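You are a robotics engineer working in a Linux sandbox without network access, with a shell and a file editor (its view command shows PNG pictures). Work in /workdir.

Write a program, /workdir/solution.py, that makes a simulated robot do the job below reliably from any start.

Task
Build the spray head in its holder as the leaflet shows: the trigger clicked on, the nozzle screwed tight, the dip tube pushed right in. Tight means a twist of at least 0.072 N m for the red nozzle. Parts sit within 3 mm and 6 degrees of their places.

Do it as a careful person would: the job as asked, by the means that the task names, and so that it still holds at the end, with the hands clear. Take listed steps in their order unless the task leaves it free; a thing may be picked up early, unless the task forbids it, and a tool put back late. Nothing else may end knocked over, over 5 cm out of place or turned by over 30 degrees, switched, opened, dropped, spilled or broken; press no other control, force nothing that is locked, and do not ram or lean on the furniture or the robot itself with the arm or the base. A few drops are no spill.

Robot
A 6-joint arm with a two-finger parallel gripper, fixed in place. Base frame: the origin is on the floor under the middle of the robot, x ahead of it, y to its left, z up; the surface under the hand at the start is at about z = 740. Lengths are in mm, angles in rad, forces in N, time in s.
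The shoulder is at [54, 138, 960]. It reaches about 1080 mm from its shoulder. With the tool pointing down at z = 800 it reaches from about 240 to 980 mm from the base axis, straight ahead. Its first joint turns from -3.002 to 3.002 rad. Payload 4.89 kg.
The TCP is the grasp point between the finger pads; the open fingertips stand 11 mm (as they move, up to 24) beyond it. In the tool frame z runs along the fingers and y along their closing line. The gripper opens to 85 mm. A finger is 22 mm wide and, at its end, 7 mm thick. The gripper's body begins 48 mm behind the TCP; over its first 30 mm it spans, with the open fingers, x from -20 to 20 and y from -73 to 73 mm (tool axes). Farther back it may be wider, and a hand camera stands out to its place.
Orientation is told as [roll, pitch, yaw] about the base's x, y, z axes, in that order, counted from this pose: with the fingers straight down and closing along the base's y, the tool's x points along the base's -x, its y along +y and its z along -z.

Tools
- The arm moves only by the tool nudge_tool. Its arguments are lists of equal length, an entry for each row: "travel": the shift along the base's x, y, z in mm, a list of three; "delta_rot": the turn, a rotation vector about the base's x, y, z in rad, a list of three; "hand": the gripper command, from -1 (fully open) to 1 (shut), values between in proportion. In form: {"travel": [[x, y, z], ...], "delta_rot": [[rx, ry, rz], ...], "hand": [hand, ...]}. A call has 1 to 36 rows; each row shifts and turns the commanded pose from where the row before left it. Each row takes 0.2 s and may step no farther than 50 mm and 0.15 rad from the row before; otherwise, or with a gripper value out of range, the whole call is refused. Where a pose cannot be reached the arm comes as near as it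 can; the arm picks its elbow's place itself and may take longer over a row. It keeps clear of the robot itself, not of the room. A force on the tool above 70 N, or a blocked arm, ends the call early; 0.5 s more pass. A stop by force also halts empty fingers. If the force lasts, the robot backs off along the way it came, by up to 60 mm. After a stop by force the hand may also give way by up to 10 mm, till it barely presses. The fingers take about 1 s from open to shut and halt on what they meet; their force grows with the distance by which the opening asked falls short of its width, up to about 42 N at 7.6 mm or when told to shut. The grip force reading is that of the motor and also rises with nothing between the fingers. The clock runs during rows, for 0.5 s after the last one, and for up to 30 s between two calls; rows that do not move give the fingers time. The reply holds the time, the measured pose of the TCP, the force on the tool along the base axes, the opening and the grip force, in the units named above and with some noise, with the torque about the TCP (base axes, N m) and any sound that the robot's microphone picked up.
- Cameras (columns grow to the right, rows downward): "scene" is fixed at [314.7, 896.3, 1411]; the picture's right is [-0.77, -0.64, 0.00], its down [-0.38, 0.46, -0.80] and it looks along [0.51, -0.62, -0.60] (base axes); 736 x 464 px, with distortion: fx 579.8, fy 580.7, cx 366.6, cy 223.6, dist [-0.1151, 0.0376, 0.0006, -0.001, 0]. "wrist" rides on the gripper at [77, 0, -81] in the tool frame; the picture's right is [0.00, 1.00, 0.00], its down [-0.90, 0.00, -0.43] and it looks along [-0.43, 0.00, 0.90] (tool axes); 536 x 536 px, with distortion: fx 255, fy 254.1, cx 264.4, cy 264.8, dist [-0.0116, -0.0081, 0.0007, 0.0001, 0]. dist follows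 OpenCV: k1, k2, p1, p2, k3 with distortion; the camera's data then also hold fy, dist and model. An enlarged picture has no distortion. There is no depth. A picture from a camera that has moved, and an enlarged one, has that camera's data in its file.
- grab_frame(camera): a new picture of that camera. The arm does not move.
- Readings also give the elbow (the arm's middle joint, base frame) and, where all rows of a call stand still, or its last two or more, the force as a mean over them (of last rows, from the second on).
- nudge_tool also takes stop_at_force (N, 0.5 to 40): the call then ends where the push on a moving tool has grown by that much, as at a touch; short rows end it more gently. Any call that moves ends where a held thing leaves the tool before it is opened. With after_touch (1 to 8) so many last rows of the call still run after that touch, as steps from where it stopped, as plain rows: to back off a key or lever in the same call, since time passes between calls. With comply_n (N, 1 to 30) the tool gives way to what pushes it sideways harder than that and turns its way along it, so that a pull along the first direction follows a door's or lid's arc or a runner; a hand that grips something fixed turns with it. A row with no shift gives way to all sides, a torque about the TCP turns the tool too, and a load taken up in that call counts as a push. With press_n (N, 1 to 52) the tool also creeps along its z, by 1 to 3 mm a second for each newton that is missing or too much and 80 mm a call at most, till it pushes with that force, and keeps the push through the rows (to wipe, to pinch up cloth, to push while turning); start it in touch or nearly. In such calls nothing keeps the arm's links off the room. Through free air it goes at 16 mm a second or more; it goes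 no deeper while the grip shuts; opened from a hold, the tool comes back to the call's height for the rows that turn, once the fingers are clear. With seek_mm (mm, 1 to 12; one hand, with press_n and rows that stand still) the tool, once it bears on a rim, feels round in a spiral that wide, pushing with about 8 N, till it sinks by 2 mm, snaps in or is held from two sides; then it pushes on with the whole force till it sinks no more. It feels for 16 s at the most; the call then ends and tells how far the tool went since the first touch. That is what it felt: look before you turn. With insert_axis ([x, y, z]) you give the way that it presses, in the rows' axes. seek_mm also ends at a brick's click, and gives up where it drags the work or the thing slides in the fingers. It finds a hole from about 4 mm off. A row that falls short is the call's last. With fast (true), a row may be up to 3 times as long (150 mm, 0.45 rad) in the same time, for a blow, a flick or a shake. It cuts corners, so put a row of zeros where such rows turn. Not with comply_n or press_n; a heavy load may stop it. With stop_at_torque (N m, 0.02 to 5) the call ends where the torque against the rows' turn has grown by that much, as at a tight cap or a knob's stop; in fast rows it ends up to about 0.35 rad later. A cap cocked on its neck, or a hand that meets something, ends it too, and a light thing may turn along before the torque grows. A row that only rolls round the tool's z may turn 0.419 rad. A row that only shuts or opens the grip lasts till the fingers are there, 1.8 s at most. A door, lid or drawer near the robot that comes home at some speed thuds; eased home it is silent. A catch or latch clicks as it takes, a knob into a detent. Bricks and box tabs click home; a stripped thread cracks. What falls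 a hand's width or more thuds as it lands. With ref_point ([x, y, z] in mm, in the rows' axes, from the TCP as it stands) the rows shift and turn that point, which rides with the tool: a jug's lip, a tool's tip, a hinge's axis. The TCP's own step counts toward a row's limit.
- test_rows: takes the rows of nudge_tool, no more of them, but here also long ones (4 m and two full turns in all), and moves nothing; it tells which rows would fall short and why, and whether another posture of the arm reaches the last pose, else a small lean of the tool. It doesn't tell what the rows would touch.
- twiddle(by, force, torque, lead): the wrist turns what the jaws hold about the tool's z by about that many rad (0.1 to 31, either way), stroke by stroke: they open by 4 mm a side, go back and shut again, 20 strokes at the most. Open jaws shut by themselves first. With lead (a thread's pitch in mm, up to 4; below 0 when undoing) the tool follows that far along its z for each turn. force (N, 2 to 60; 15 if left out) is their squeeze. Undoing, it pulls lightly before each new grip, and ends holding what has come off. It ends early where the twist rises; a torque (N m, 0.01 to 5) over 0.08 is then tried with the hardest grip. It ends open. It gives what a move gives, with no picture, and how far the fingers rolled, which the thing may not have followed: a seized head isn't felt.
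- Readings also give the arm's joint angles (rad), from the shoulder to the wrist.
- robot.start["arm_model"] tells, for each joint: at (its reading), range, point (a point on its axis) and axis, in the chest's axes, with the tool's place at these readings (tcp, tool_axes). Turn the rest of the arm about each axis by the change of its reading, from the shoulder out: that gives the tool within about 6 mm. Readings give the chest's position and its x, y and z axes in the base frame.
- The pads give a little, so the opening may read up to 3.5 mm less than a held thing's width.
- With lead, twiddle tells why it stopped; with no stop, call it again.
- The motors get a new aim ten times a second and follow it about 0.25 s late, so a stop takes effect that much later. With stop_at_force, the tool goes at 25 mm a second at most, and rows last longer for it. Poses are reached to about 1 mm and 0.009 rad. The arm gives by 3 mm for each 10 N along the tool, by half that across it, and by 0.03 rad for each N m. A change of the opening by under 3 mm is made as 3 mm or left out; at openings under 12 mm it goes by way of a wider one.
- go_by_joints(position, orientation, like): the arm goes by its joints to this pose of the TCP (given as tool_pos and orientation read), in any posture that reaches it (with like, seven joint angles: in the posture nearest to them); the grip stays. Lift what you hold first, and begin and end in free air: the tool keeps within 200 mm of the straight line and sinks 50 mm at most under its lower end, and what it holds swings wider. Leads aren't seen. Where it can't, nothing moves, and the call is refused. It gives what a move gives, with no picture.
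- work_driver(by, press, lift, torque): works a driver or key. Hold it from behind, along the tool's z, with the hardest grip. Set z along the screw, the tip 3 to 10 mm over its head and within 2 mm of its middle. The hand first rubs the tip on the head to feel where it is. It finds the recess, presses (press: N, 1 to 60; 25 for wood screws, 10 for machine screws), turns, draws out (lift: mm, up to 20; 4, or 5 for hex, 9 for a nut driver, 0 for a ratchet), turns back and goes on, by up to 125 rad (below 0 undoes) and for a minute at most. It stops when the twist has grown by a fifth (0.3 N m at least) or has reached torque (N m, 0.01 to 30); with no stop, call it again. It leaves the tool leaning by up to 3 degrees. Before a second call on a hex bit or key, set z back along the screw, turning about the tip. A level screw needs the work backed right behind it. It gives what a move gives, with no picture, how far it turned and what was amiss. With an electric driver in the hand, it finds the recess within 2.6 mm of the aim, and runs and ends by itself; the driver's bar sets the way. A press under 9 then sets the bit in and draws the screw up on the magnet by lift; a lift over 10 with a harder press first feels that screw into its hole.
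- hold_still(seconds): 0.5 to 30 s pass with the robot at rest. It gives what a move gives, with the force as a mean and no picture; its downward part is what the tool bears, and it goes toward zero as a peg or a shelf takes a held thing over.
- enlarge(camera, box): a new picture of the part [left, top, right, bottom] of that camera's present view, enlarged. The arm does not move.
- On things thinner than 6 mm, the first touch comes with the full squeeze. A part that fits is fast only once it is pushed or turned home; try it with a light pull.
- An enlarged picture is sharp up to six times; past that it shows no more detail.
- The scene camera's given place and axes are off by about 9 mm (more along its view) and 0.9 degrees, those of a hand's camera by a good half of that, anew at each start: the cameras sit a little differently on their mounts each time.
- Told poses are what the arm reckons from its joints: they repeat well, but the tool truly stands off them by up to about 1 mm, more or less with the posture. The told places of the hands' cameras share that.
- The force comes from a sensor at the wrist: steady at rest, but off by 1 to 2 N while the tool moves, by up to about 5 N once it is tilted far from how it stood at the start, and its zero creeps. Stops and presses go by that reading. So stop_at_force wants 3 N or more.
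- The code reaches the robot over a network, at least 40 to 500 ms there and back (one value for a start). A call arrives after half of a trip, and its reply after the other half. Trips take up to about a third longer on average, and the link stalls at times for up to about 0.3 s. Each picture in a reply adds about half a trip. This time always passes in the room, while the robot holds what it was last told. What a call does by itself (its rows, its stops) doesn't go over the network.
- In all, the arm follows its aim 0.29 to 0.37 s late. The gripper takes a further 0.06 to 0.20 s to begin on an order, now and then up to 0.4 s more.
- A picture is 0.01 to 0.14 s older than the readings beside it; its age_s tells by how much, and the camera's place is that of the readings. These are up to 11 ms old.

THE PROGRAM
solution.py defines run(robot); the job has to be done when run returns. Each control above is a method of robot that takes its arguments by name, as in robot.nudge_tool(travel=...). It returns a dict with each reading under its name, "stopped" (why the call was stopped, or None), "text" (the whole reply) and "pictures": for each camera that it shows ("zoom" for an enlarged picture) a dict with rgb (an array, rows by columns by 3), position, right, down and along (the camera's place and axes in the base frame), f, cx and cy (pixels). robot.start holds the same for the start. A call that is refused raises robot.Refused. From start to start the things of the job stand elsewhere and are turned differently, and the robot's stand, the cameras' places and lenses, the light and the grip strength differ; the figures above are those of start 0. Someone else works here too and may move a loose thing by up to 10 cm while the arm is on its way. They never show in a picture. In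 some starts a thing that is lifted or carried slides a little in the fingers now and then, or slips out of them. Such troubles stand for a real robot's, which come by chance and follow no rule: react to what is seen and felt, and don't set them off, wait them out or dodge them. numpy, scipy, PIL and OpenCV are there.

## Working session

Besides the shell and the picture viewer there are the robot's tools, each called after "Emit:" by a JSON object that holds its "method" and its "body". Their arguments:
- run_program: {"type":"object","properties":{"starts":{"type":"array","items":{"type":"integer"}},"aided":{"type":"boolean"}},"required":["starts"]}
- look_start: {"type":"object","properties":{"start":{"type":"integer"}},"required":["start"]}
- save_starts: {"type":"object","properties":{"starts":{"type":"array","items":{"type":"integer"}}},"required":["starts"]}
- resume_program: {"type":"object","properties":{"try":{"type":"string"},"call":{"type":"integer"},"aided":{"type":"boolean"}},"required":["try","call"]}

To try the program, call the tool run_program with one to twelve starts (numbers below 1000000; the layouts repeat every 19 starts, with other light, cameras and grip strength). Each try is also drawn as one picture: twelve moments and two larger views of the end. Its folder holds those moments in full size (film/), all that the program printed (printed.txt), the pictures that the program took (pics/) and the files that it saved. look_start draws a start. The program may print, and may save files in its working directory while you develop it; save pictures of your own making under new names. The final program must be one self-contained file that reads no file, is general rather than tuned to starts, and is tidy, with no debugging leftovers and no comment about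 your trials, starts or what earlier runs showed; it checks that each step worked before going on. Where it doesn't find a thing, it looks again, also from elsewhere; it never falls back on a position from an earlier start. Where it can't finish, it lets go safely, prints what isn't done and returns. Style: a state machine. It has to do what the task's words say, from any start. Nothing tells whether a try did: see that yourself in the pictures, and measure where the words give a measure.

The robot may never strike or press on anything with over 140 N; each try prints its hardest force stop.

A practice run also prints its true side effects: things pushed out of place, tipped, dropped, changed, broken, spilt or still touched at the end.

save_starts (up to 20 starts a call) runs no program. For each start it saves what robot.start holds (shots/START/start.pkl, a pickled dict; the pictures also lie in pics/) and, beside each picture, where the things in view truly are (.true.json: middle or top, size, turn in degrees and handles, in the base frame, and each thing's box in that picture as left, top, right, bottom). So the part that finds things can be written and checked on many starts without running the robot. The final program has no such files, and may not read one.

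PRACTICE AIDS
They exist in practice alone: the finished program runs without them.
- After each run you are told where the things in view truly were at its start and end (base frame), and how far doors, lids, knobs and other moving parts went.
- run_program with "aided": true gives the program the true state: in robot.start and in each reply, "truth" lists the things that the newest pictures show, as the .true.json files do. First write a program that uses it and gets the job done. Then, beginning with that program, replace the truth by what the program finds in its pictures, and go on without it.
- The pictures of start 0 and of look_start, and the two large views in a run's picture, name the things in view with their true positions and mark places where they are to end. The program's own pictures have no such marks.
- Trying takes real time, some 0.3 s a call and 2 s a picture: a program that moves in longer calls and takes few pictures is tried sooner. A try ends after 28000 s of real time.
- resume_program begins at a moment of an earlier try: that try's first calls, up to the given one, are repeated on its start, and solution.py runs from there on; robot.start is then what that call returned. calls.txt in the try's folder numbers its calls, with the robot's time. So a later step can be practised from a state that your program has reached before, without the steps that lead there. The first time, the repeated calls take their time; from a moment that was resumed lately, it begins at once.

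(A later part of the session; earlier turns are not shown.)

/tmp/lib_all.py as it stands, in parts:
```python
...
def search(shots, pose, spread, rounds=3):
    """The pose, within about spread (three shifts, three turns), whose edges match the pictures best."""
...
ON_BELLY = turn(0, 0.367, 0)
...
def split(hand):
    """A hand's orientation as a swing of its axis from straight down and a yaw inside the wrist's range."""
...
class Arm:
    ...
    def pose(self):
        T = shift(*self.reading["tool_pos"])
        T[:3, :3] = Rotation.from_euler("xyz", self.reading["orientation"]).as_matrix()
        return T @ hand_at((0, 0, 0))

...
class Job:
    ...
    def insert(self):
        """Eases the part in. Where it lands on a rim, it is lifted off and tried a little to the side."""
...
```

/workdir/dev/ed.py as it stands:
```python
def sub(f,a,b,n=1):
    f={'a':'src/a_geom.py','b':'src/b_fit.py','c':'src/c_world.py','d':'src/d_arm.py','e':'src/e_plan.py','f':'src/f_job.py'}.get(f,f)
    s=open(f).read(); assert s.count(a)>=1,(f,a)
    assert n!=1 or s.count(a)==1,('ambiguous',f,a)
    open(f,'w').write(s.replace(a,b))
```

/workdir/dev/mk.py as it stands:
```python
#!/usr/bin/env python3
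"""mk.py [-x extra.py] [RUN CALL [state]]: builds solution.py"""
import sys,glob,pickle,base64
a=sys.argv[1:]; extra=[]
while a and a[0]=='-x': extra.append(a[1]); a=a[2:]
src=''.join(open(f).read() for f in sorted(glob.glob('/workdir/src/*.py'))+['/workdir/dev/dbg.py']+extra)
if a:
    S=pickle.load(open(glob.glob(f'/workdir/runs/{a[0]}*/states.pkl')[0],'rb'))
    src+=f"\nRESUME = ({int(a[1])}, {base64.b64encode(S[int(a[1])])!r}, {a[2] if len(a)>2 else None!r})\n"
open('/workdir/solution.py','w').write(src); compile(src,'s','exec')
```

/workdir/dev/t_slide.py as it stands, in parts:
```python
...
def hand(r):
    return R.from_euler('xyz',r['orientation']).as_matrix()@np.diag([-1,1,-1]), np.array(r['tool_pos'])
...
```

```bash
cd /workdir && python3 - <<'EOF'
import glob,re
for f in sorted(glob.glob('runs/*/debug.txt')):
    L=open(f).read().split('\n'); last=None; pend=None
    for l in L:
        if 'study trigger' in l:
            m=re.search(r'tilt (\d+)',l); z=re.search(r'z\[([^\]]*)\]',l)
            t=m.group(1) if m else '?'
            if pend: print(f.split('/')[1],'from',last,pend,'->',t); pend=None
            last=t
        elif 'STATE plan' in l: part=l.split()[3]
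        elif 'plan False' in l and part=='trigger':
            zs=re.findall(r'z\[([^\]]*)\]',l); pend='g'+l.split()[3]+' hold z '+zs[0].split()[-1]+' place z '+zs[-1].split()[-1]
        elif 'put down' in l and pend: pend+=' dz '+l.rstrip(' ]').split()[-1]
        elif 'gripped' in l and pend: pend+=' w '+l.split()[2]
        elif 'setback' in l and pend: pend+=' SETBACK'
EOF
cat /tmp/mc_spring.txt /tmp/mc_piston.txt /tmp/mc_body.txt /tmp/mc_trigger.txt
```

```text
023_start46 from 21 g22 hold z -0.998 place z -0.998 w 15.1 SETBACK -> 21
023_start46 from 21 g26 hold z -0.998 place z -0.998 w 15.1 dz 2.52 -> 21
023_start56 from 21 g26 hold z -0.997 place z -0.998 w 14.9 dz 1.59 -> 21
025_start62 from 90 g32 hold z -0.998 place z -0.717 w 5.9 SETBACK -> 90
025_start62 from 90 g36 hold z -0.997 place z -0.717 w 6.8 dz 2.46 -> 90
025_start62 from 90 g36 hold z -0.997 place z -0.717 w 6.5 dz 2.31 -> 21
026_start61 from None g14 hold z -1. place z -1. w 23.0 SETBACK -> 168
026_start61 from 168 g14 hold z -1. place z -1. w 23.0 dz 1.12 -> 168
026_start61 from 168 g18 hold z -0.641 place z -0.66 w 23.0 dz 2.94 -> 21
026_start61 from 21 g26 hold z -0.998 place z -0.998 w 15.2 dz 2.35 -> 21
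027_start71 from 171 g15 hold z -0.943 place z -1. w 23.2 dz 1.21 -> 168
027_start71 from 168 g19 hold z -0.653 place z -0.66 w 22.8 dz 1. -> 21
027_start72 from 21 g26 hold z -0.998 place z -0.998 w 14.8 dz 2.85 -> 21
027_start73 from 168 g15 hold z -1. place z -1. w 23.2 dz 0.71 -> 168
027_start73 from 168 g19 hold z -0.645 place z -0.66 w 23.2 dz 1. -> 21
027_start73 from 21 g26 hold z -0.997 place z -0.998 w 15.2 dz 1.71 -> 21
027_start75 from 21 g26 hold z -0.997 place z -0.998 w 15.3 dz 1.12 -> 21
027_start84 from 21 g22 hold z -0.998 place z -0.998 w 15.1 dz 1.19 -> 21
027_start84 from 90 g31 hold z -0.997 place z -0.717 w 6.4 dz 1.8 -> 21
030_start102 from 21 g20 hold z -0.845 place z -0.844 w 14.7 dz 1.33 -> 21
030_start103 from 21 g22 hold z -0.998 place z -0.998 w 14.7 dz 0.82 -> 21
030_start94 from 21 g26 hold z -0.998 place z -0.998 w 15.1 dz 0.95 -> 21
035_start112 from 21 g26 hold z -0.998 place z -0.998 w 14.8 dz -0.08 -> 21
035_start113 from 21 g26 hold z -0.998 place z -0.998 w 15.1 dz -0.1 -> 21
035_start114 from 90 g33 hold z -0.998 place z -0.717 w 6.0 dz 1.6 -> 21
035_start117 from 168 g14 hold z -1. place z -1. w 23.2 dz 0.01 -> 168
035_start117 from 168 g18 hold z -0.65 place z -0.66 w 23.2 SETBACK -> 21
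035_start118 from 90 g32 hold z -0.997 place z -0.717 w 6.3 dz 1.13 -> 21
035_start119 from 90 g30 hold z -0.997 place z -0.717 w 6.5 dz 0.8 -> 21
035_start121 from 90 g36 hold z -0.996 place z -0.717 w 6.8 dz 0.69 -> 90
035_start121 from 90 g36 hold z -0.997 place z -0.717 w 6.5 dz 1.46 -> 90
035_start121 from 90 g36 hold z -0.997 place z -0.717 w 6.5 dz 1.77 -> 90
035_start121 from 90 g36 hold z -0.998 place z -0.717 w 6.5 dz 1.45 -> 90
035_start121 from 90 g36 hold z -0.998 place z -0.717 w 6.5 dz 1.31 -> 90
035_start121 from 90 g36 hold z -0.997 place z -0.717 w 6.5 dz 1.52 -> 90
035_start121 from 90 g36 hold z -0.997 place z -0.717 w 6.5 dz 1.61 -> 90
035_start121 from 90 g36 hold z -0.998 place z -0.717 w 6.5 dz 1.53 -> 90
035_start121 from 90 g36 hold z -0.998 place z -0.717 w 6.5 dz 1.16 -> 90
035_start121 from 90 g36 hold z -0.997 place z -0.717 w 6.5 dz 1.2 -> 90
035_start121 from 90 g36 hold z -0.997 place z -0.717 w 6.5 dz 3.47 -> 90
035_start121 from 90 g36 hold z -0.998 place z -0.717 w 6.5 dz 1.38 -> 90
035_start121 from 90 g36 hold z -0.998 place z -0.717 w 6.5 dz -1.69 -> 21
035_start122 from 21 g22 hold z -0.998 place z -0.998 w 14.8 dz 0.39 -> 21
7 035_start118 [624. 220. 754.] shove [-26. -15.] z758.7 moved 25 1.3s > down g8 m2.5/10.9 lean0.79 3.0s
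20 035_start119 [450. 121. 754.] shove [ 8. 29.] z751.9 moved 28 0.3s > down g8 m0.1/9.9 lean0.79 2.5s
43 035_start118 [579. 167. 754.] shove [ 8. 29.] z758.1 moved 22 2.2s > down g6 m4.4/11.2 lean0.79 4.7s
45 035_start120 [607. 100. 754.] shove [-29.  -8.] z760.4 moved 23 3.0s > down g5 m2.7/10.4 lean0.79 3.4s
spring 100 fail 0 shove 4 seat 10
24 035_start111 [536. 153. 760.] shove [-16.   4.] z750.2 moved 14 4.4s > down g8 m3.9/7.7 lean0.79 2.2s
34 035_start121 [826. 208. 756.] shove [29. -8.] z758.7 moved 21 2.0s > down g6 m3.9/10.3 lean0.79 1.0s
54 035_start117 [532. 247. 756.] shove [-8. 29.] z751.9 moved 24 0.5s > down g9 m3.3/10.9 lean0.00 4.0s
58 035_start121 [850. 482. 756.] shove [  0. -30.] z751.9 moved 23 0.4s > shove [  0. -30.] z751.9 moved 26 0.7s > shove [ -4. -16.] z754.4 moved 12 0.7s > shove [ 4. 16.] z758.7 moved 13 2.1s > down g10 m3.0/10.4 lean0.00 4.0s
66 035_start117 [500. 121. 756.] shove [ 8. 29.] z763.9 moved 20 10.3s > down g5 m4.1/10.3 lean0.79 0.9s
piston 100 fail 0 shove 5 seat 11
body 60 fail 0 shove 0 seat 15
9 035_start120 [584. 386. 764.] shove [ 0. 30.] z764.6 moved 25 11.8s > SEAT g0 m6.9/3.9 lean0.00 0.2s
10 035_start121 [746. 574. 756.] shove [-15. -26.] z751.9 moved 19 0.7s > shove [-11. -11.] z751.9 moved 9 2.8s > shove [-29.  -8.] z755.7 moved 25 2.3s > down g19 m-0.2/4.9 lean0.85 1.0s
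22 035_start121 [748. 639. 760.] shove [-30.   0.] z752.6 moved 16 1.5s > shove [-29.  -8.] z752.6 moved 16 1.0s > down g30 m5.5/4.0 lean0.00 0.6s
23 035_start122 [627. 406. 764.] shove [-29.  -8.] z764.6 moved 26 8.4s > SEAT g2 m5.5/2.6 lean0.18 0.2s
32 035_start119 [559. 464. 760.] shove [26. 15.] z750.2 moved 12 1.1s > down g30 m5.9/7.2 lean0.00 2.8s
35 035_start122 [628. 415. 756.] shove [-14.   8.] z761.1 moved 9 22.3s > SEAT g4 m4.5/2.0 lean0.00 0.3s
44 035_start119 [521. 513. 756.] shove [29.  8.] z750.2 moved 27 0.8s > down g15 m6.4/10.6 lean0.00 7.1s
46 035_start121 [773. 629. 760.] shove [-21. -21.] z752.6 moved 17 1.6s > shove [-21. -21.] z751.9 moved 25 1.1s > down g34 m4.9/5.4 lean0.00 0.9s
64 035_start115 [645. 320. 764.] shove [30.  0.] z761.1 moved 16 13.9s > down g20 m4.1/11.3 lean0.20 2.3s
83 035_start122 [674. 485. 760.] shove [ 8. 29.] z751.9 moved 28 1.5s > down g30 m3.4/7.6 lean0.00 2.8s
98 035_start113 [543. 444. 756.] shove [  0. -30.] z755.1 moved 26 1.8s > down g18 m3.6/7.2 lean0.85 2.9s
trigger 100 fail 0 shove 11 seat 30
```

```bash
cd /workdir && python3 - <<'EOF'
import sys; sys.path.insert(0,'dev')
from ed import sub
sub('e','''        if holds or name != "trigger" or not np.allclose(pose[2, :3], ON_BELLY[2, :3]):
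''','''        if holds or name != "trigger" or not np.allclose(pose[2, :3], ON_BELLY[2, :3]) or grasp.hand[0, 3] > 25:
''')
sub('e',"# Attitudes from which the trigger topples onto its belly.","# Attitudes from which the trigger topples onto its belly, if it is held near its fork.")
EOF
export OMP_NUM_THREADS=1 OPENBLAS_NUM_THREADS=1
timeout 400 python3 dev/t_mc.py trigger 100 22 32 46 83 2 3 4 5 6 7 8 11 12 13 14; cat dev/hook_drop.py; python3 dev/mk.py -x dev/hook_drop.py
```

```text
2 035_start113 [568. 442. 760.] down g30 m6.0/7.0 lean0.00 2.1s
3 035_start114 [764. 468. 756.] SEAT g0 m4.7/3.8 lean0.37 0.2s
4 035_start115 [621. 447. 760.] down g32 m6.5/8.0 lean0.00 2.3s
5 035_start116 [692. 492. 760.] down g30 m6.6/7.2 lean0.00 1.9s
6 035_start117 [540. 506. 756.] down g18 m3.6/7.2 lean0.85 3.0s
7 035_start118 [628. 560. 764.] SEAT g0 m5.8/3.4 lean0.00 0.2s
8 035_start119 [544. 508. 760.] down g32 m5.9/7.7 lean0.00 3.1s
11 035_start122 [660. 509. 760.] down g30 m6.1/7.3 lean0.00 3.6s
12 035_start111 [589. 354. 764.] SEAT g0 m5.9/3.8 lean0.00 0.1s
13 035_start112 [696. 540. 764.] down g26 m5.7/12.2 lean0.30 4.1s
14 035_start113 [561. 410. 760.] down g31 m6.9/6.7 lean0.00 2.4s
22 035_start121 [748. 639. 760.] shove [-30.   0.] z752.6 moved 16 2.2s > shove [-29.  -8.] z752.6 moved 16 1.4s > down g30 m5.5/4.0 lean0.00 0.9s
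32 035_start119 [559. 464. 760.] shove [26. 15.] z750.2 moved 12 1.8s > down g30 m5.9/7.2 lean0.00 3.3s
46 035_start121 [773. 629. 760.] shove [-21. -21.] z752.6 moved 17 1.9s > shove [-21. -21.] z751.9 moved 25 1.5s > down g31 m5.0/5.1 lean0.00 0.9s
83 035_start122 [674. 485. 760.] shove [ 8. 29.] z751.9 moved 28 2.2s > down g30 m3.4/7.6 lean0.00 2.8s
trigger 15 fail 0 shove 4 seat 3


# ---- development only: lets parts go on the way, to practise the recovery
_travel, _drops = Job.travel, {}
DROP_CHANCE = dict(body=0.45, spring=0.5, piston=0.4, trigger=0.7, pin=0.4, nozzle=0.4, tube=0.5)
def _dropping_travel(self, goal):
    name = self.step.part if self.step else None
    if self.held is not None and self.gripping and self.slack == 0 and name not in _drops and self.for_seat:
        rng = np.random.default_rng(int(abs(self.arm.mount[:3, 3].sum()) * 1e6) + len(self.built) * 7919)
        _drops[name] = 1
        if rng.random() < DROP_CHANCE[name]:
            way = [self.arm.aim] + Space(self.world).route(self.arm.aim, goal, self.boxes(0))
            poses = [p for a, b in zip(way, way[1:]) for p in between(a, b, 15)]
            share = rng.uniform(0.15, 1.0)
            self.arm.follow(poses[:max(1, round(share * len(poses)))])
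            self.arm.set_grip(self.arm.width + 14)
            self.arm.move(raised(self.arm.aim, 40))
            self.arm.set_grip(0)
            dbg('HOOK dropped', name, round(share, 2), self.arm.pose[:3, 3], self.arm.width, tr(name))
            raise Setback("the part has left the fingers")
    return _travel(self, goal)
Job.travel = _dropping_travel
```

Emit:
{"method": "run_program", "body": {"starts": [123,124,125,126,127,128,129,130,131,132,133,134], "aided": true}}

```text
start 123: the program ran to its end; ended at 1277 s after 604 calls; force stops 0; side effects: none; picture: runs/037_start123/film.png
truly, at the start (base frame, mm): spray head holder middle [694.0, 381.0, 772.0], turned -79.0 degrees; pump body middle [758.0, 617.0, 785.0], turned 82.0 degrees; steel spring middle [526.0, 58.0, 747.0], turned 177.0 degrees; blue piston middle [791.0, 160.0, 761.0], turned -124.0 degrees; orange swirl pin middle [635.0, 172.0, 759.0], turned 150.0 degrees; white dip tube middle [572.0, 84.0, 765.0], turned 71.0 degrees; green trigger middle [595.0, 513.0, 765.0], turned -90.0 degrees; red nozzle middle [761.0, 47.0, 760.0], turned -113.0 degrees; blue work board middle [670.0, 320.0, 755.0], turned -90.0 degrees
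truly, at the end (base frame, mm): spray head holder middle [694.0, 381.0, 772.0], turned -79.0 degrees; pump body middle [683.0, 433.0, 809.0], turned -79.0 degrees; blue piston middle [683.0, 434.0, 819.0], turned 33.0 degrees; white dip tube middle [703.0, 334.0, 789.0], turned -79.0 degrees; green trigger middle [685.0, 425.0, 834.0], turned -79.0 degrees; red nozzle middle [678.0, 457.0, 844.0], turned -113.0 degrees; blue work board middle [670.0, 320.0, 755.0], turned -90.0 degrees; leaflet middle [959.0, 266.0, 873.0], turned -79.0 degrees
setback: the spring has moved
setback: the part has left the fingers
setback: the part has left the fingers
setback: a move fell short (None)
setback: the part has left the fingers
setback: the part has left the fingers
done: the spray head is built

start 124: the program ran to its end; ended at 1085 s after 518 calls; force stops 0; side effects: none; picture: runs/037_start124/film.png
truly, at the start (base frame, mm): spray head holder middle [534.0, 311.0, 772.0], turned -18.0 degrees; pump body middle [663.0, 537.0, 785.0], turned -54.0 degrees; steel spring middle [438.0, 71.0, 756.0], turned -47.0 degrees; blue piston middle [681.0, 93.0, 761.0], turned -52.0 degrees; orange swirl pin middle [563.0, 175.0, 759.0], turned -161.0 degrees; white dip tube middle [466.0, 139.0, 752.0], turned 147.0 degrees; green trigger middle [495.0, 513.0, 765.0], turned -90.0 degrees; red nozzle middle [697.0, -20.0, 750.0], turned -141.0 degrees; blue work board middle [570.0, 320.0, 755.0], turned -90.0 degrees; leaflet middle [873.0, 413.0, 873.0], turned -90.0 degrees
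truly, at the end (base frame, mm): spray head holder middle [534.0, 311.0, 772.0], turned -18.0 degrees; pump body middle [485.0, 328.0, 809.0], turned -18.0 degrees; blue piston middle [484.0, 328.0, 819.0], turned 83.0 degrees; white dip tube middle [581.0, 295.0, 789.0], turned -19.0 degrees; green trigger middle [492.0, 325.0, 834.0], turned -18.0 degrees; red nozzle middle [461.0, 335.0, 844.0], turned -108.0 degrees; blue work board middle [570.0, 320.0, 755.0], turned -90.0 degrees; leaflet middle [873.0, 413.0, 873.0], turned -90.0 degrees
setback: the part has left the fingers
setback: the part has left the fingers
setback: the part has left the fingers
done: the spray head is built

start 125: the program ran to its end; ended at 910 s after 491 calls; force stops 0; side effects: none; picture: runs/037_start125/film.png
truly, at the start (base frame, mm): spray head holder middle [637.0, 264.0, 772.0], turned -106.0 degrees; pump body middle [717.0, 513.0, 785.0], turned 84.0 degrees; steel spring middle [595.0, 17.0, 756.0], turned -142.0 degrees; blue piston middle [589.0, 119.0, 761.0], turned -30.0 degrees; orange swirl pin middle [665.0, 54.0, 759.0], turned -133.0 degrees; white dip tube middle [496.0, 163.0, 754.0], turned -109.0 degrees; green trigger middle [576.0, 440.0, 757.0], turned -53.0 degrees; red nozzle middle [763.0, -8.0, 750.0], turned -89.0 degrees
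truly, at the end (base frame, mm): spray head holder middle [637.0, 264.0, 772.0], turned -106.0 degrees; pump body middle [652.0, 314.0, 809.0], turned -106.0 degrees; orange swirl pin middle [665.0, 54.0, 759.0], turned -133.0 degrees; white dip tube middle [496.0, 163.0, 754.0], turned -109.0 degrees; green trigger middle [648.0, 300.0, 823.0], turned -104.0 degrees; red nozzle middle [763.0, -8.0, 750.0], turned -89.0 degrees; blue work board middle [612.0, 272.0, 755.0], turned -91.0 degrees; leaflet middle [970.0, 244.0, 873.0], turned -78.0 degrees
setback: the part has left the fingers
setback: the part has left the fingers
setback: the trigger is not in its place
setback: what looked like the trigger is something else
setback: what looked like the trigger is something else
setback: what looked like the trigger is something else
setback: what looked like the trigger is something else
setback: there is no room to grip the trigger
setback: what looked like the trigger is something else
setback: there is no room to grip the trigger
setback: what looked like the trigger is something else
setback: what looked like the trigger is something else
setback: what looked like the trigger is something else
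setback: there is no room to grip the trigger
setback: what looked like the trigger is something else
setback: what looked like the trigger is something else
not done: trigger, pin, nozzle, tube

start 126: the program ran to its end; ended at 1082 s after 464 calls; force stops 0; side effects: none; picture: runs/037_start126/film.png
truly, at the start (base frame, mm): spray head holder middle [711.0, 327.0, 772.0], turned 27.0 degrees; pump body middle [747.0, 625.0, 785.0], turned 166.0 degrees; steel spring middle [614.0, 45.0, 756.0], turned -40.0 degrees; blue piston middle [586.0, 185.0, 761.0], turned 16.0 degrees; orange swirl pin middle [831.0, 162.0, 759.0], turned 61.0 degrees; white dip tube middle [610.0, 130.0, 753.0], turned 8.0 degrees; green trigger middle [645.0, 513.0, 765.0], turned -90.0 degrees; red nozzle middle [880.0, 18.0, 750.0], turned 91.0 degrees
truly, at the end (base frame, mm): spray head holder middle [711.0, 327.0, 772.0], turned 28.0 degrees; pump body middle [665.0, 302.0, 809.0], turned 27.0 degrees; blue piston middle [663.0, 302.0, 819.0], turned 23.0 degrees; white dip tube middle [754.0, 349.0, 789.0], turned 28.0 degrees; green trigger middle [671.0, 306.0, 834.0], turned 27.0 degrees; red nozzle middle [642.0, 291.0, 844.0], turned 10.0 degrees; blue work board middle [720.0, 320.0, 755.0], turned -90.0 degrees; leaflet middle [1026.0, 322.0, 873.0], turned -88.0 degrees
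setback: the part has left the fingers
setback: the part has left the fingers
setback: the nozzle has moved
done: the spray head is built

start 127: the program ran to its end; ended at 1307 s after 679 calls; force stops 0; side effects: sh tube on the floor; picture: runs/037_start127/film.png
truly, at the start (base frame, mm): spray head holder middle [576.0, 338.0, 772.0], turned -95.0 degrees; pump body middle [638.0, 666.0, 785.0], turned 0.0 degrees; steel spring middle [482.0, 95.0, 756.0], turned 60.0 degrees; blue piston middle [652.0, 267.0, 761.0], turned -104.0 degrees; orange swirl pin middle [530.0, 149.0, 759.0], turned -135.0 degrees; white dip tube middle [443.0, 327.0, 753.0], turned -79.0 degrees; green trigger middle [506.0, 594.0, 757.0], turned 129.0 degrees; red nozzle middle [637.0, 95.0, 760.0], turned 48.0 degrees
truly, at the end (base frame, mm): spray head holder middle [577.0, 339.0, 772.0], turned -95.0 degrees; pump body middle [582.0, 391.0, 809.0], turned -93.0 degrees; blue piston middle [582.0, 392.0, 819.0], turned -28.0 degrees; white dip tube middle [54.0, 255.0, 5.0], turned -178.0 degrees; green trigger middle [581.0, 383.0, 834.0], turned -93.0 degrees; red nozzle middle [583.0, 416.0, 844.0], turned -78.0 degrees
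setback: the part has left the fingers
setback: the part has left the fingers
setback: what looked like the spring is something else
setback: the piston has moved
setback: the part has left the fingers
setback: the trigger is not home
setback: the part has left the fingers
setback: the part has left the fingers
setback: the tube is not where it was
setback: what looked like the tube is something else
setback: what looked like the tube is something else
setback: there is no place to look from
setback: the tube has moved
setback: there is no place to look from
setback: there is no place to look from
setback: there is no place to look from
setback: there is no place to look from
setback: there is no place to look from
setback: there is no place to look from
setback: there is no place to look from
setback: there is no place to look from
setback: there is no place to look from
setback: there is no place to look from
not done: tube

start 128: the program ran to its end; ended at 1363 s after 653 calls; force stops 0; side effects: none; picture: runs/037_start128/film.png
truly, at the start (base frame, mm): spray head holder middle [672.0, 399.0, 772.0], turned -60.0 degrees; pump body middle [829.0, 559.0, 785.0], turned -37.0 degrees; steel spring middle [863.0, 92.0, 747.0], turned -85.0 degrees; blue piston middle [872.0, 341.0, 747.0], turned 95.0 degrees; orange swirl pin middle [616.0, 140.0, 759.0], turned 170.0 degrees; white dip tube middle [614.0, 251.0, 753.0], turned -2.0 degrees; green trigger middle [641.0, 584.0, 757.0], turned 150.0 degrees; red nozzle middle [821.0, 98.0, 760.0], turned -132.0 degrees; blue work board middle [720.0, 370.0, 755.0], turned -90.0 degrees
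truly, at the end (base frame, mm): spray head holder middle [672.0, 399.0, 772.0], turned -60.0 degrees; pump body middle [646.0, 445.0, 809.0], turned -59.0 degrees; blue piston middle [645.0, 446.0, 819.0], turned 119.0 degrees; white dip tube middle [697.0, 357.0, 789.0], turned -60.0 degrees; green trigger middle [649.0, 438.0, 834.0], turned -60.0 degrees; red nozzle middle [633.0, 466.0, 844.0], turned -48.0 degrees; blue work board middle [720.0, 370.0, 755.0], turned -90.0 degrees; leaflet middle [1034.0, 412.0, 873.0], turned -100.0 degrees
setback: the part has left the fingers
setback: the part has left the fingers
setback: the piston has moved
setback: the part has left the fingers
setback: the nozzle has moved
setback: the nozzle has moved
setback: the nozzle has moved
setback: the nozzle has moved
setback: the nozzle has moved
setback: the nozzle has moved
done: the spray head is built

start 129: the program ran to its end; ended at 845 s after 429 calls; force stops 0; side effects: none; picture: runs/037_start129/film.png
truly, at the start (base frame, mm): spray head holder middle [638.0, 353.0, 772.0], turned -91.0 degrees; pump body middle [715.0, 501.0, 785.0], turned 173.0 degrees; steel spring middle [505.0, 106.0, 756.0], turned -100.0 degrees; blue piston middle [723.0, 231.0, 761.0], turned -24.0 degrees; orange swirl pin middle [491.0, 301.0, 759.0], turned 6.0 degrees; white dip tube middle [475.0, 204.0, 750.0], turned 76.0 degrees; green trigger middle [549.0, 557.0, 757.0], turned -165.0 degrees; red nozzle middle [738.0, 107.0, 760.0], turned 74.0 degrees
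truly, at the end (base frame, mm): spray head holder middle [638.0, 354.0, 772.0], turned -91.0 degrees; pump body middle [639.0, 406.0, 809.0], turned -91.0 degrees; blue piston middle [639.0, 407.0, 819.0], turned 58.0 degrees; white dip tube middle [638.0, 305.0, 789.0], turned -91.0 degrees; green trigger middle [639.0, 399.0, 834.0], turned -91.0 degrees; red nozzle middle [640.0, 431.0, 844.0], turned 72.0 degrees; blue work board middle [618.0, 354.0, 755.0], turned -91.0 degrees; leaflet middle [907.0, 302.0, 873.0], turned -100.0 degrees
setback: the part has left the fingers
setback: the part has left the fingers
setback: the part has left the fingers
done: the spray head is built

start 130: the program ran to its end; ended at 1251 s after 643 calls; force stops 0; side effects: none; picture: runs/037_start130/film.png
truly, at the start (base frame, mm): spray head holder middle [628.0, 261.0, 772.0], turned 38.0 degrees; pump body middle [643.0, 516.0, 785.0], turned 120.0 degrees; steel spring middle [769.0, 16.0, 746.0], turned -95.0 degrees; blue piston middle [493.0, 187.0, 761.0], turned 160.0 degrees; orange swirl pin middle [627.0, 109.0, 759.0], turned -138.0 degrees; white dip tube middle [495.0, 72.0, 754.0], turned 98.0 degrees; green trigger middle [536.0, 436.0, 757.0], turned 6.0 degrees; red nozzle middle [715.0, 10.0, 760.0], turned -1.0 degrees; blue work board middle [623.0, 256.0, 755.0], turned -93.0 degrees
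truly, at the end (base frame, mm): spray head holder middle [628.0, 261.0, 772.0], turned 38.0 degrees; pump body middle [587.0, 229.0, 809.0], turned 38.0 degrees; steel spring middle [586.0, 229.0, 800.0], turned -30.0 degrees; blue piston middle [566.0, 215.0, 857.0], turned -175.0 degrees; orange swirl pin middle [627.0, 109.0, 759.0], turned -138.0 degrees; white dip tube middle [495.0, 72.0, 754.0], turned 98.0 degrees; green trigger middle [536.0, 436.0, 757.0], turned 6.0 degrees; red nozzle middle [715.0, 10.0, 760.0], turned -1.0 degrees; blue work board middle [623.0, 256.0, 755.0], turned -93.0 degrees; leaflet middle [924.0, 257.0, 873.0], turned -96.0 degrees
setback: the part has left the fingers
setback: the part has left the fingers
setback: there is no room to grip the spring
setback: the spring is not to be seen
setback: what looked like the spring is something else
setback: the spring has moved
setback: the spring is not where it was
setback: what looked like the spring is something else
setback: the spring is not between the fingers
setback: the part has left the fingers
setback: what looked like the piston is something else
setback: what looked like the piston is something else
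setback: the piston is not to be seen
setback: what looked like the piston is something else
setback: what looked like the piston is something else
setback: the piston is not to be seen
setback: what looked like the piston is something else
setback: what looked like the piston is something else
setback: the piston is not to be seen
setback: what looked like the piston is something else
setback: what looked like the piston is something else
setback: the piston is not to be seen
setback: what looked like the piston is something else
setback: what looked like the piston is something else
not done: piston, trigger, pin, nozzle, tube

start 131: the program ran to its end; ended at 1340 s after 737 calls; force stops 0; side effects: none; picture: runs/037_start131/film.png
truly, at the start (base frame, mm): spray head holder middle [740.0, 370.0, 772.0], turned -90.0 degrees; pump body middle [810.0, 650.0, 785.0], turned 76.0 degrees; steel spring middle [867.0, 322.0, 747.0], turned 105.0 degrees; blue piston middle [701.0, 168.0, 761.0], turned -13.0 degrees; orange swirl pin middle [645.0, 224.0, 759.0], turned 41.0 degrees; white dip tube middle [568.0, 195.0, 745.0], turned -91.0 degrees; green trigger middle [682.0, 533.0, 757.0], turned 65.0 degrees; red nozzle middle [841.0, 126.0, 760.0], turned -147.0 degrees
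truly, at the end (base frame, mm): spray head holder middle [741.0, 370.0, 772.0], turned -90.0 degrees; pump body middle [705.0, 287.0, 788.0], turned -76.0 degrees; blue piston middle [698.0, 288.0, 781.0], turned 129.0 degrees; white dip tube middle [568.0, 195.0, 745.0], turned -91.0 degrees; green trigger middle [689.0, 278.0, 770.0], turned -76.0 degrees; red nozzle middle [672.0, 308.0, 764.0], turned -3.0 degrees; blue work board middle [720.0, 370.0, 755.0], turned -90.0 degrees; leaflet middle [1010.0, 340.0, 873.0], turned -96.0 degrees
setback: the part has left the fingers
setback: the spring is not between the fingers
setback: the part has left the fingers
setback: the part has left the fingers
setback: the part has left the fingers
setback: the nozzle is not home
setback: the body has moved
setback: the body has moved
setback: the fingers met something on the way down to the nozzle
setback: the nozzle has moved
setback: the fingers met something on the way down to the nozzle
setback: the fingers met something on the way down to the nozzle
setback: the fingers met something on the way down to the nozzle
setback: the fingers met something on the way down to the nozzle
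setback: the fingers met something on the way down to the nozzle
setback: the fingers met something on the way down to the nozzle
setback: the nozzle has moved
setback: what looked like the nozzle is something else
not done: nozzle, tube

start 132: the program ran to its end; ended at 1099 s after 492 calls; force stops 0; side effects: none; picture: runs/037_start132/film.png
truly, at the start (base frame, mm): spray head holder middle [657.0, 324.0, 772.0], turned 85.0 degrees; pump body middle [732.0, 589.0, 785.0], turned -26.0 degrees; steel spring middle [550.0, 69.0, 756.0], turned -13.0 degrees; blue piston middle [460.0, 176.0, 747.0], turned -88.0 degrees; orange swirl pin middle [489.0, 237.0, 759.0], turned -39.0 degrees; white dip tube middle [537.0, 118.0, 754.0], turned 13.0 degrees; green trigger middle [537.0, 445.0, 757.0], turned -58.0 degrees; red nozzle middle [734.0, 77.0, 760.0], turned 145.0 degrees
truly, at the end (base frame, mm): spray head holder middle [657.0, 324.0, 772.0], turned 85.0 degrees; pump body middle [653.0, 271.0, 809.0], turned 85.0 degrees; blue piston middle [653.0, 270.0, 819.0], turned 102.0 degrees; white dip tube middle [661.0, 372.0, 789.0], turned 85.0 degrees; green trigger middle [653.0, 279.0, 834.0], turned 86.0 degrees; red nozzle middle [651.0, 246.0, 844.0], turned 147.0 degrees; leaflet middle [878.0, 270.0, 873.0], turned -89.0 degrees; blue work board middle [620.0, 320.0, 755.0], turned -90.0 degrees
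setback: the part has left the fingers
setback: the part has left the fingers
setback: the piston has moved
setback: the part has left the fingers
done: the spray head is built

start 133: the program ran to its end; ended at 1076 s after 589 calls; force stops 0; side effects: none; picture: runs/037_start133/film.png
truly, at the start (base frame, mm): spray head holder middle [768.0, 337.0, 772.0], turned 44.0 degrees; pump body middle [829.0, 519.0, 785.0], turned -112.0 degrees; steel spring middle [850.0, 79.0, 756.0], turned 36.0 degrees; blue piston middle [605.0, 269.0, 761.0], turned -31.0 degrees; orange swirl pin middle [779.0, 202.0, 759.0], turned 38.0 degrees; white dip tube middle [679.0, 194.0, 757.0], turned -170.0 degrees; green trigger middle [705.0, 527.0, 757.0], turned 171.0 degrees; red nozzle middle [810.0, 110.0, 760.0], turned -90.0 degrees
truly, at the end (base frame, mm): spray head holder middle [767.0, 337.0, 772.0], turned 44.0 degrees; pump body middle [730.0, 300.0, 809.0], turned 44.0 degrees; blue piston middle [729.0, 300.0, 819.0], turned 5.0 degrees; white dip tube middle [802.0, 371.0, 789.0], turned 44.0 degrees; green trigger middle [735.0, 306.0, 834.0], turned 44.0 degrees; red nozzle middle [712.0, 283.0, 844.0], turned -100.0 degrees; blue work board middle [720.0, 370.0, 755.0], turned -90.0 degrees; leaflet middle [997.0, 462.0, 873.0], turned -93.0 degrees
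setback: the part has left the fingers
setback: the part has left the fingers
setback: the part has left the fingers
setback: the part has left the fingers
setback: the part has left the fingers
setback: the trigger does not go in
done: the spray head is built

start 134: the program ran to its end; ended at 1073 s after 497 calls; force stops 0; side effects: none; picture: runs/037_start134/film.png
truly, at the start (base frame, mm): spray head holder middle [586.0, 299.0, 772.0], turned 125.0 degrees; pump body middle [741.0, 481.0, 785.0], turned 73.0 degrees; steel spring middle [636.0, -9.0, 756.0], turned 131.0 degrees; blue piston middle [742.0, 185.0, 761.0], turned -160.0 degrees; orange swirl pin middle [672.0, 77.0, 759.0], turned -151.0 degrees; white dip tube middle [539.0, 62.0, 762.0], turned 46.0 degrees; green trigger middle [572.0, 468.0, 757.0], turned -12.0 degrees; red nozzle middle [743.0, 1.0, 760.0], turned -143.0 degrees
truly, at the end (base frame, mm): spray head holder middle [587.0, 299.0, 772.0], turned 125.0 degrees; pump body middle [618.0, 256.0, 809.0], turned 125.0 degrees; blue piston middle [618.0, 255.0, 819.0], turned 158.0 degrees; white dip tube middle [559.0, 338.0, 789.0], turned 126.0 degrees; green trigger middle [613.0, 262.0, 834.0], turned 125.0 degrees; red nozzle middle [632.0, 235.0, 844.0], turned -90.0 degrees; blue work board middle [620.0, 270.0, 755.0], turned -90.0 degrees; leaflet middle [907.0, 234.0, 873.0], turned -84.0 degrees
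setback: the part has left the fingers
setback: the part has left the fingers
setback: the trigger is not in its place
setback: the part has left the fingers
setback: the nozzle has moved
setback: the nozzle has moved
setback: the nozzle has moved
setback: the part has left the fingers
done: the spray head is built
```

```bash
cd /workdir && sed -n '/STATE find nozzle/,$p' runs/037_start131/debug.txt | grep -v "examine\|scan" | cut -c1-260 | head -90
```

```text
[465] STATE find nozzle t=835 cpu=138
[472] study nozzle [] 0.898 [842.15 126.52 748.7 ] x->-0.1 z[-0.  0.  1.] middle [842.15 126.52 759.7 ] TRUE [841.0, 126.0, 760.0] yaw -147.0 tilt 0
[472] STATE plan nozzle t=844 cpu=142
[472] plan True 0 6.984 30.0 [842.15 126.52 781.38] x->-178.7 z[ 0. -0. -1.] 4.383 [-0.    0.   32.68] x->-65.6 z[ 0. -0. -1.]
[472] STATE pick nozzle t=844 cpu=142
[475] confirm nozzle False 0.47 [0.42 0.32 0.  ] 0.0
[475] line up [0.42 0.32 0.  ] [-0.  0.  0.]
[479] gripped 20.8 of 21.0 short 0.0 standoff 23 [0.2 0.3 0.7] [-0.01, 0.05, 0.01]
[480] STATE carry nozzle t=861 cpu=143
[481] in hand nozzle 0.5 [ 0.22 -0.03 -0.  ] [0. 0. 0.]
[481] in hand nozzle 0.98 [ 1.31  0.06 -1.64] [-0.01 -0.   -0.  ]
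[485] HOOK dropped nozzle 0.99 [742.9 447.8 956.4] 0.0 TRUE [741.0, 447.0, 848.0] yaw -119.0 tilt 0
[485] setback: the part has left the fingers
[485] STATE recover nozzle t=872 cpu=143
[486] STATE inspect nozzle t=873 cpu=143
[493] base 0.634 [-0.   -0.02 -0.  ] 0.003
[493] AFTER nozzle 0.696 0.708 [-0.14 -0.04] [4.21] 0.02 False TRUE [741.0, 447.0, 848.0] yaw -119.0 tilt 0 TRUE [741.0, 422.0, 809.0] yaw -90.0 tilt 0
[499] base 0.643 [ 0.08  0.2  -0.  ] -0.0
[499] AFTER nozzle 0.663 0.692 [0.11 0.07] [4.06] 0.011 False TRUE [741.0, 447.0, 848.0] yaw -119.0 tilt 0 TRUE [741.0, 422.0, 809.0] yaw -90.0 tilt 0
[499] setback: the nozzle is not home
[499] STATE plan nozzle t=891 cpu=148
[499] plan True 0 2.948 26.5 [741.53 447.61 871.12] x->-150.7 z[-0.002 -0.008 -1.   ] 4.382 [-0.    0.   32.68] x->-65.6 z[ 0. -0. -1.]
[499] STATE pick nozzle t=891 cpu=149
[502] confirm nozzle False 0.86 [ 0.04  0.33 -0.  ] -0.0
[502] line up [0.04 0.33 0.  ] [ 0.  0. -0.]
[506] gripped 20.8 of 21.0 short 0.0 standoff 23 [0.2 0.3 0.6] [-0.01, 0.06, 0.01]
[507]   stopped: the twist at the wrist rose to the torque asked for
[507] twiddled {'stopped': 'the twist at the wrist rose to the torque asked for', 'heard': None, 'fingers rolled': -0.105, 'strokes': 2, 'width': 30.7}
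[511] STATE carry nozzle t=925 cpu=149
[512] in hand nozzle 0.98 [1.49 0.03 0.  ] [ 0.  0. -0.]
[512] in hand nozzle 0.99 [1.41 0.04 0.08] [ 0.   -0.   -0.01]
[515] in hand nozzle 0.99 [-0.01 -0.01  0.  ] [0. 0. 0.]
[515] in hand nozzle 0.99 [-0.1  -0.01  0.07] [ 0.   -0.01 -0.  ]
[516] confirm body True 0.34 [-0.28 -1.86 -0.  ] -0.0
[516] setback: the body has moved
[516] STATE recover nozzle t=931 cpu=150
[517] in hand nozzle 0.99 [0. 0. 0.] [-0. -0. -0.]
[517] in hand nozzle 0.99 [-0.09 -0.01  0.09] [ 0. -0. -0.]
[518] STATE find nozzle t=934 cpu=150
[525] study holder [] 0.858 [741.35 370.3  748.7 ] x->-89.9 z[-0. -0.  1.] middle [741.35 370.3  771.6 ] TRUE [740.0, 370.0, 772.0] yaw -90.0 tilt 0
[525] STATE replan nozzle t=942 cpu=155
[525] STATE carry nozzle t=942 cpu=155
[526] in hand nozzle 0.99 [-0.01 -0.    0.  ] [ 0. -0.  0.]
[526] in hand nozzle 0.99 [-0.14  0.02  0.16] [-0. -0. -0.]
[529] in hand nozzle 0.98 [-0.01 -0.    0.  ] [ 0. -0.  0.]
[529] in hand nozzle 0.99 [-0.08  0.    0.09] [ 0. -0. -0.]
[530] confirm body True 0.33 [ 3.2   2.16 -0.  ] -0.0
[530] setback: the body has moved
[530] STATE recover nozzle t=951 cpu=156
[531] in hand nozzle 0.98 [0. 0. 0.] [-0. -0.  0.]
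[531] in hand nozzle 0.99 [-0.08  0.01  0.09] [ 0. -0. -0.]
[532] STATE find nozzle t=954 cpu=156
[539] study holder [] 0.878 [741.33 370.46 748.7 ] x->-90.0 z[-0.  0.  1.] middle [741.33 370.46 771.6 ] TRUE [740.0, 370.0, 772.0] yaw -90.0 tilt 0
[539] STATE replan nozzle t=962 cpu=160
[539] STATE put_down nozzle t=962 cpu=160
[542]   stopped: stopped in row 11: the force on the tool changed by as much as was asked; the commanded pose now lies on the row's line, as far along as the tool got
[544]   stopped: stopped in row 7: the force on the tool changed by as much as was asked; the commanded pose now lies on the row's line, as far along as the tool got
[546]   stopped: stopped in row 7: the force on the tool changed by as much as was asked; the commanded pose now lies on the row's line, as far along as the tool got
[548]   stopped: stopped in row 7: the force on the tool changed by as much as was asked; the commanded pose now lies on the row's line, as far along as the tool got
[550]   stopped: stopped in row 6: the force on the tool changed by as much as was asked; the commanded pose now lies on the row's line, as far along as the tool got
[552] put down [-0.23  0.56 -1.38]
[554] STATE find nozzle t=991 cpu=160
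[562] study nozzle [] 0.586 [677.79 295.97 769.79] x->117.6 z[-0.745 -0.159 -0.648] middle [669.6  294.22 762.67] TRUE [669.0, 294.0, 764.0] yaw 48.0 tilt 131
[562] STATE plan nozzle t=1000 cpu=165
[562] plan False 18 6.065 30.0 [662.71 292.76 779.01] x->-168.0 z[ 0.293  0.063 -0.954] 10.11 [666.51 290.05 776.21] x->-180.0 z[-0.389  0.    -0.921]
[562] STATE pick nozzle t=1000 cpu=168
[565] confirm nozzle False 0.78 [2.2  0.45 0.  ] 0.009
[565] line up [ 2.25  0.23 -0.  ] [ 0.   -0.    0.01]
[567] confirm nozzle False 0.69 [-0.22 -0.32  0.  ] -0.001
[567] line up [-0.23 -0.3  -0.  ] [ 0. -0. -0.]
[570]   stopped: stopped in row 8: the force on the tool changed by as much as was asked; the commanded pose now lies on the row's line, as far along as the tool got
[572] setback: the fingers met something on the way down to the nozzle
[572] STATE recover nozzle t=1020 cpu=169
[574] STATE find nozzle t=1027 cpu=169
[582] study nozzle [] 0.587 [678.51 296.65 769.86] x->18.2 z[-0.744 -0.145 -0.653] middle [670.33 295.05 762.68] TRUE [669.0, 295.0, 764.0] yaw 47.0 tilt 131
[582] STATE plan nozzle t=1037 cpu=173
[582] plan False 10 4.837 30.0 [658.37 292.72 776.83] x->-168.9 z[ 0.641  0.125 -0.758] 11.299 [661.29 290.05 777.88] x->180.0 z[-0.  0. -1.]
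[582] STATE pick nozzle t=1037 cpu=177
[585] confirm nozzle False 0.39 [ 4.23  0.73 -0.  ] -0.002
[585] setback: the nozzle has moved
[585] STATE recover nozzle t=1049 cpu=177
[587] STATE find nozzle t=1057 cpu=177
[595] study nozzle [] 0.553 [678.5  296.66 769.81] x->17.7 z[-0.747 -0.146 -0.649] middle [670.29 295.06 762.67] TRUE [669.0, 295.0, 764.0] yaw 47.0 tilt 131
[595] STATE plan nozzle t=1067 cpu=181
[595] plan False 10 4.851 30.0 [658.38 292.74 776.88] x->-169.0 z[ 0.637  0.124 -0.761] 11.299 [661.29 290.05 777.88] x->180.0 z[-0.  0. -1.]
[595] STATE pick nozzle t=1067 cpu=186
[598] confirm nozzle False 0.47 [ 4.19  0.75 -0.  ] -0.003
[598] line up [4.17 0.86 0.  ] [-0.  0. -0.]
[600] confirm nozzle False 0.55 [-0.44  1.09 -0.  ] 0.013
[600] line up [-0.34  0.61  0.  ] [-0.    0.    0.01]
```

```bash
cd /workdir && sed -n '/STATE find tube/,$p' runs/037_start127/debug.txt | grep -v "examine" | cut -c1-260 | head -70
```

```text
[588] STATE find tube t=1122 cpu=178
[590]   scan tube ['0.39+0.25@[373. 258.]', '0.32+0.26@[379. 241.]', '0.33+0.17@[359. 273.]', '0.33+0.14@[344. 287.]'] TRUE [54.0, 255.0, 5.0] yaw -178.0 tilt 148
[592]   scan tube [] TRUE [54.0, 255.0, 5.0] yaw -178.0 tilt 148
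[594]   scan tube ['0.34+0.27@[369. 157.]', '0.34+0.23@[372. 155.]', '0.33+0.29@[349. 212.]', '0.31+0.27@[338. 222.]'] TRUE [54.0, 255.0, 5.0] yaw -178.0 tilt 148
[594] setback: the tube is not where it was
[594] STATE recover tube t=1132 cpu=183
[595] STATE find tube t=1135 cpu=183
[595] STATE survey tube t=1135 cpu=183
[607]   scan tube ['0.34+0.24@[402. 230.]', '0.37+0.21@[336. 320.]', '0.36+0.37@[351.  59.]', '0.35+0.36@[348.  59.]', '0.35+0.37@[348.  57.]'] TRUE [54.0, 255.0, 5.0] yaw -178.0 tilt 148
[607] survey {'board': array([570., 371., 759.]), 'leaflet': array([846., 458., 873.]), 'holder': array([577., 339., 772.]), 'body': array([581., 392., 810.]), 'spring': array([580., 393., 801.]), 'piston': array([581., 392., 819.]), 'trigger': array([581., 38
[607] STATE find tube t=1152 cpu=190
[609]   scan tube [] TRUE [54.0, 255.0, 5.0] yaw -178.0 tilt 148
[611]   scan tube ['0.56+0.50@[353. -59.]', '0.55+0.51@[353. -59.]', '0.55+0.50@[353. -59.]', '0.51+0.47@[ 364. -109.]', '0.51+0.58@[358. -83.]'] TRUE [54.0, 255.0, 5.0] yaw -178.0 tilt 148
[616] study tube [] 0.431 [261.55  -5.53 816.03] x->14.4 z[ 0.173 -0.957 -0.232] middle [274.69 -78.28 798.39] TRUE [54.0, 255.0, 5.0] yaw -178.0 tilt 148
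[616] setback: what looked like the tube is something else
[616] STATE recover tube t=1174 cpu=200
[617] STATE find tube t=1182 cpu=200
[617] STATE survey tube t=1182 cpu=200
[629]   scan tube ['0.40+0.29@[374. 256.]', '0.41+0.35@[367. 262.]', '0.31+0.41@[385. 614.]', '0.31+0.33@[371. 260.]', '0.38+0.33@[327.  94.]'] TRUE [54.0, 255.0, 5.0] yaw -178.0 tilt 148
[629] survey {'board': array([570., 371., 759.]), 'leaflet': array([847., 458., 872.]), 'holder': array([577., 339., 772.]), 'body': array([581., 392., 810.]), 'spring': array([580., 393., 801.]), 'piston': array([581., 392., 819.]), 'trigger': array([581., 38
[629] STATE find tube t=1200 cpu=208
[631]   scan tube ['0.33+0.39@[372. 748.]', '0.38+0.78@[380. 821.]'] TRUE [54.0, 255.0, 5.0] yaw -178.0 tilt 148
[636] study tube [] 0.499 [369.92 830.63 745.55] x->0.8 z[-0.001  1.     0.003] middle [369.85 906.63 745.81] TRUE [54.0, 255.0, 5.0] yaw -178.0 tilt 148
[636] setback: what looked like the tube is something else
[636] STATE recover tube t=1219 cpu=216
[637] STATE find tube t=1227 cpu=216
[637] STATE survey tube t=1227 cpu=216
[649]   scan tube ['0.39+0.32@[311. 159.]', '0.39+0.31@[311. 159.]', '0.39+0.33@[302. 162.]', '0.36+0.36@[313. 149.]', '0.34+0.35@[313. 151.]'] TRUE [54.0, 255.0, 5.0] yaw -178.0 tilt 148
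[649] survey {'board': array([570., 371., 759.]), 'leaflet': array([848., 459., 872.]), 'holder': array([577., 339., 772.]), 'body': array([581., 392., 810.]), 'spring': array([580., 393., 801.]), 'piston': array([581., 392., 819.]), 'trigger': array([581., 38
[649] STATE find tube t=1244 cpu=222
[651]   scan tube ['0.39+0.44@[314.  38.]', '0.38+0.43@[313.  44.]', '0.35+0.60@[334. -48.]', '0.32+0.41@[421. -40.]', '0.34+0.54@[338. -50.]'] TRUE [54.0, 255.0, 5.0] yaw -178.0 tilt 148
[654] setback: there is no place to look from
[654] STATE recover tube t=1257 cpu=224
[655] STATE find tube t=1260 cpu=224
[657]   scan tube [] TRUE [54.0, 255.0, 5.0] yaw -178.0 tilt 148
[659]   scan tube ['0.60+0.71@[ 381. -133.]', '0.48+0.54@[ 383. -142.]'] TRUE [54.0, 255.0, 5.0] yaw -178.0 tilt 148
[664] study tube [] 0.599 [302.62 -24.32 774.73] x->168.0 z[-0.194 -0.981 -0.014] middle [287.91 -98.87 773.66] TRUE [54.0, 255.0, 5.0] yaw -178.0 tilt 148
[664] STATE plan tube t=1272 cpu=234
[664] plan False 33 3.099 21.9 [ 272.86 -175.19  790.58] x->-101.2 z[ 0.141  0.713 -0.687] 7.698 [518.49 477.84 773.74] x->-150.0 z[ 0.605  0.35  -0.715]
[664] STATE pick tube t=1272 cpu=235
[667] confirm tube False 0.28 [-0.76 -1.36 -0.  ] 0.021
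[667] setback: the tube has moved
[667] STATE recover tube t=1288 cpu=236
[669] STATE find tube t=1295 cpu=236
[669] setback: there is no place to look from
[669] STATE recover tube t=1295 cpu=236
[670] STATE find tube t=1296 cpu=236
[670] setback: there is no place to look from
[670] STATE recover tube t=1296 cpu=236
[671] STATE find tube t=1298 cpu=236
[671] setback: there is no place to look from
[671] STATE recover tube t=1298 cpu=236
[672] STATE find tube t=1299 cpu=236
[672] setback: there is no place to look from
[672] STATE recover tube t=1299 cpu=236
[673] STATE find tube t=1300 cpu=236
[673] setback: there is no place to look from
[673] STATE recover tube t=1300 cpu=236
[674] STATE find tube t=1301 cpu=236
[674] setback: there is no place to look from
[674] STATE recover tube t=1301 cpu=236
[675] STATE find tube t=1302 cpu=236
[675] setback: there is no place to look from
[675] STATE recover tube t=1302 cpu=236
[676] STATE find tube t=1304 cpu=236
[676] setback: there is no place to look from
[676] STATE recover tube t=1304 cpu=236
[677] STATE find tube t=1305 cpu=236
[677] setback: there is no place to look from
[677] STATE recover tube t=1305 cpu=236
```

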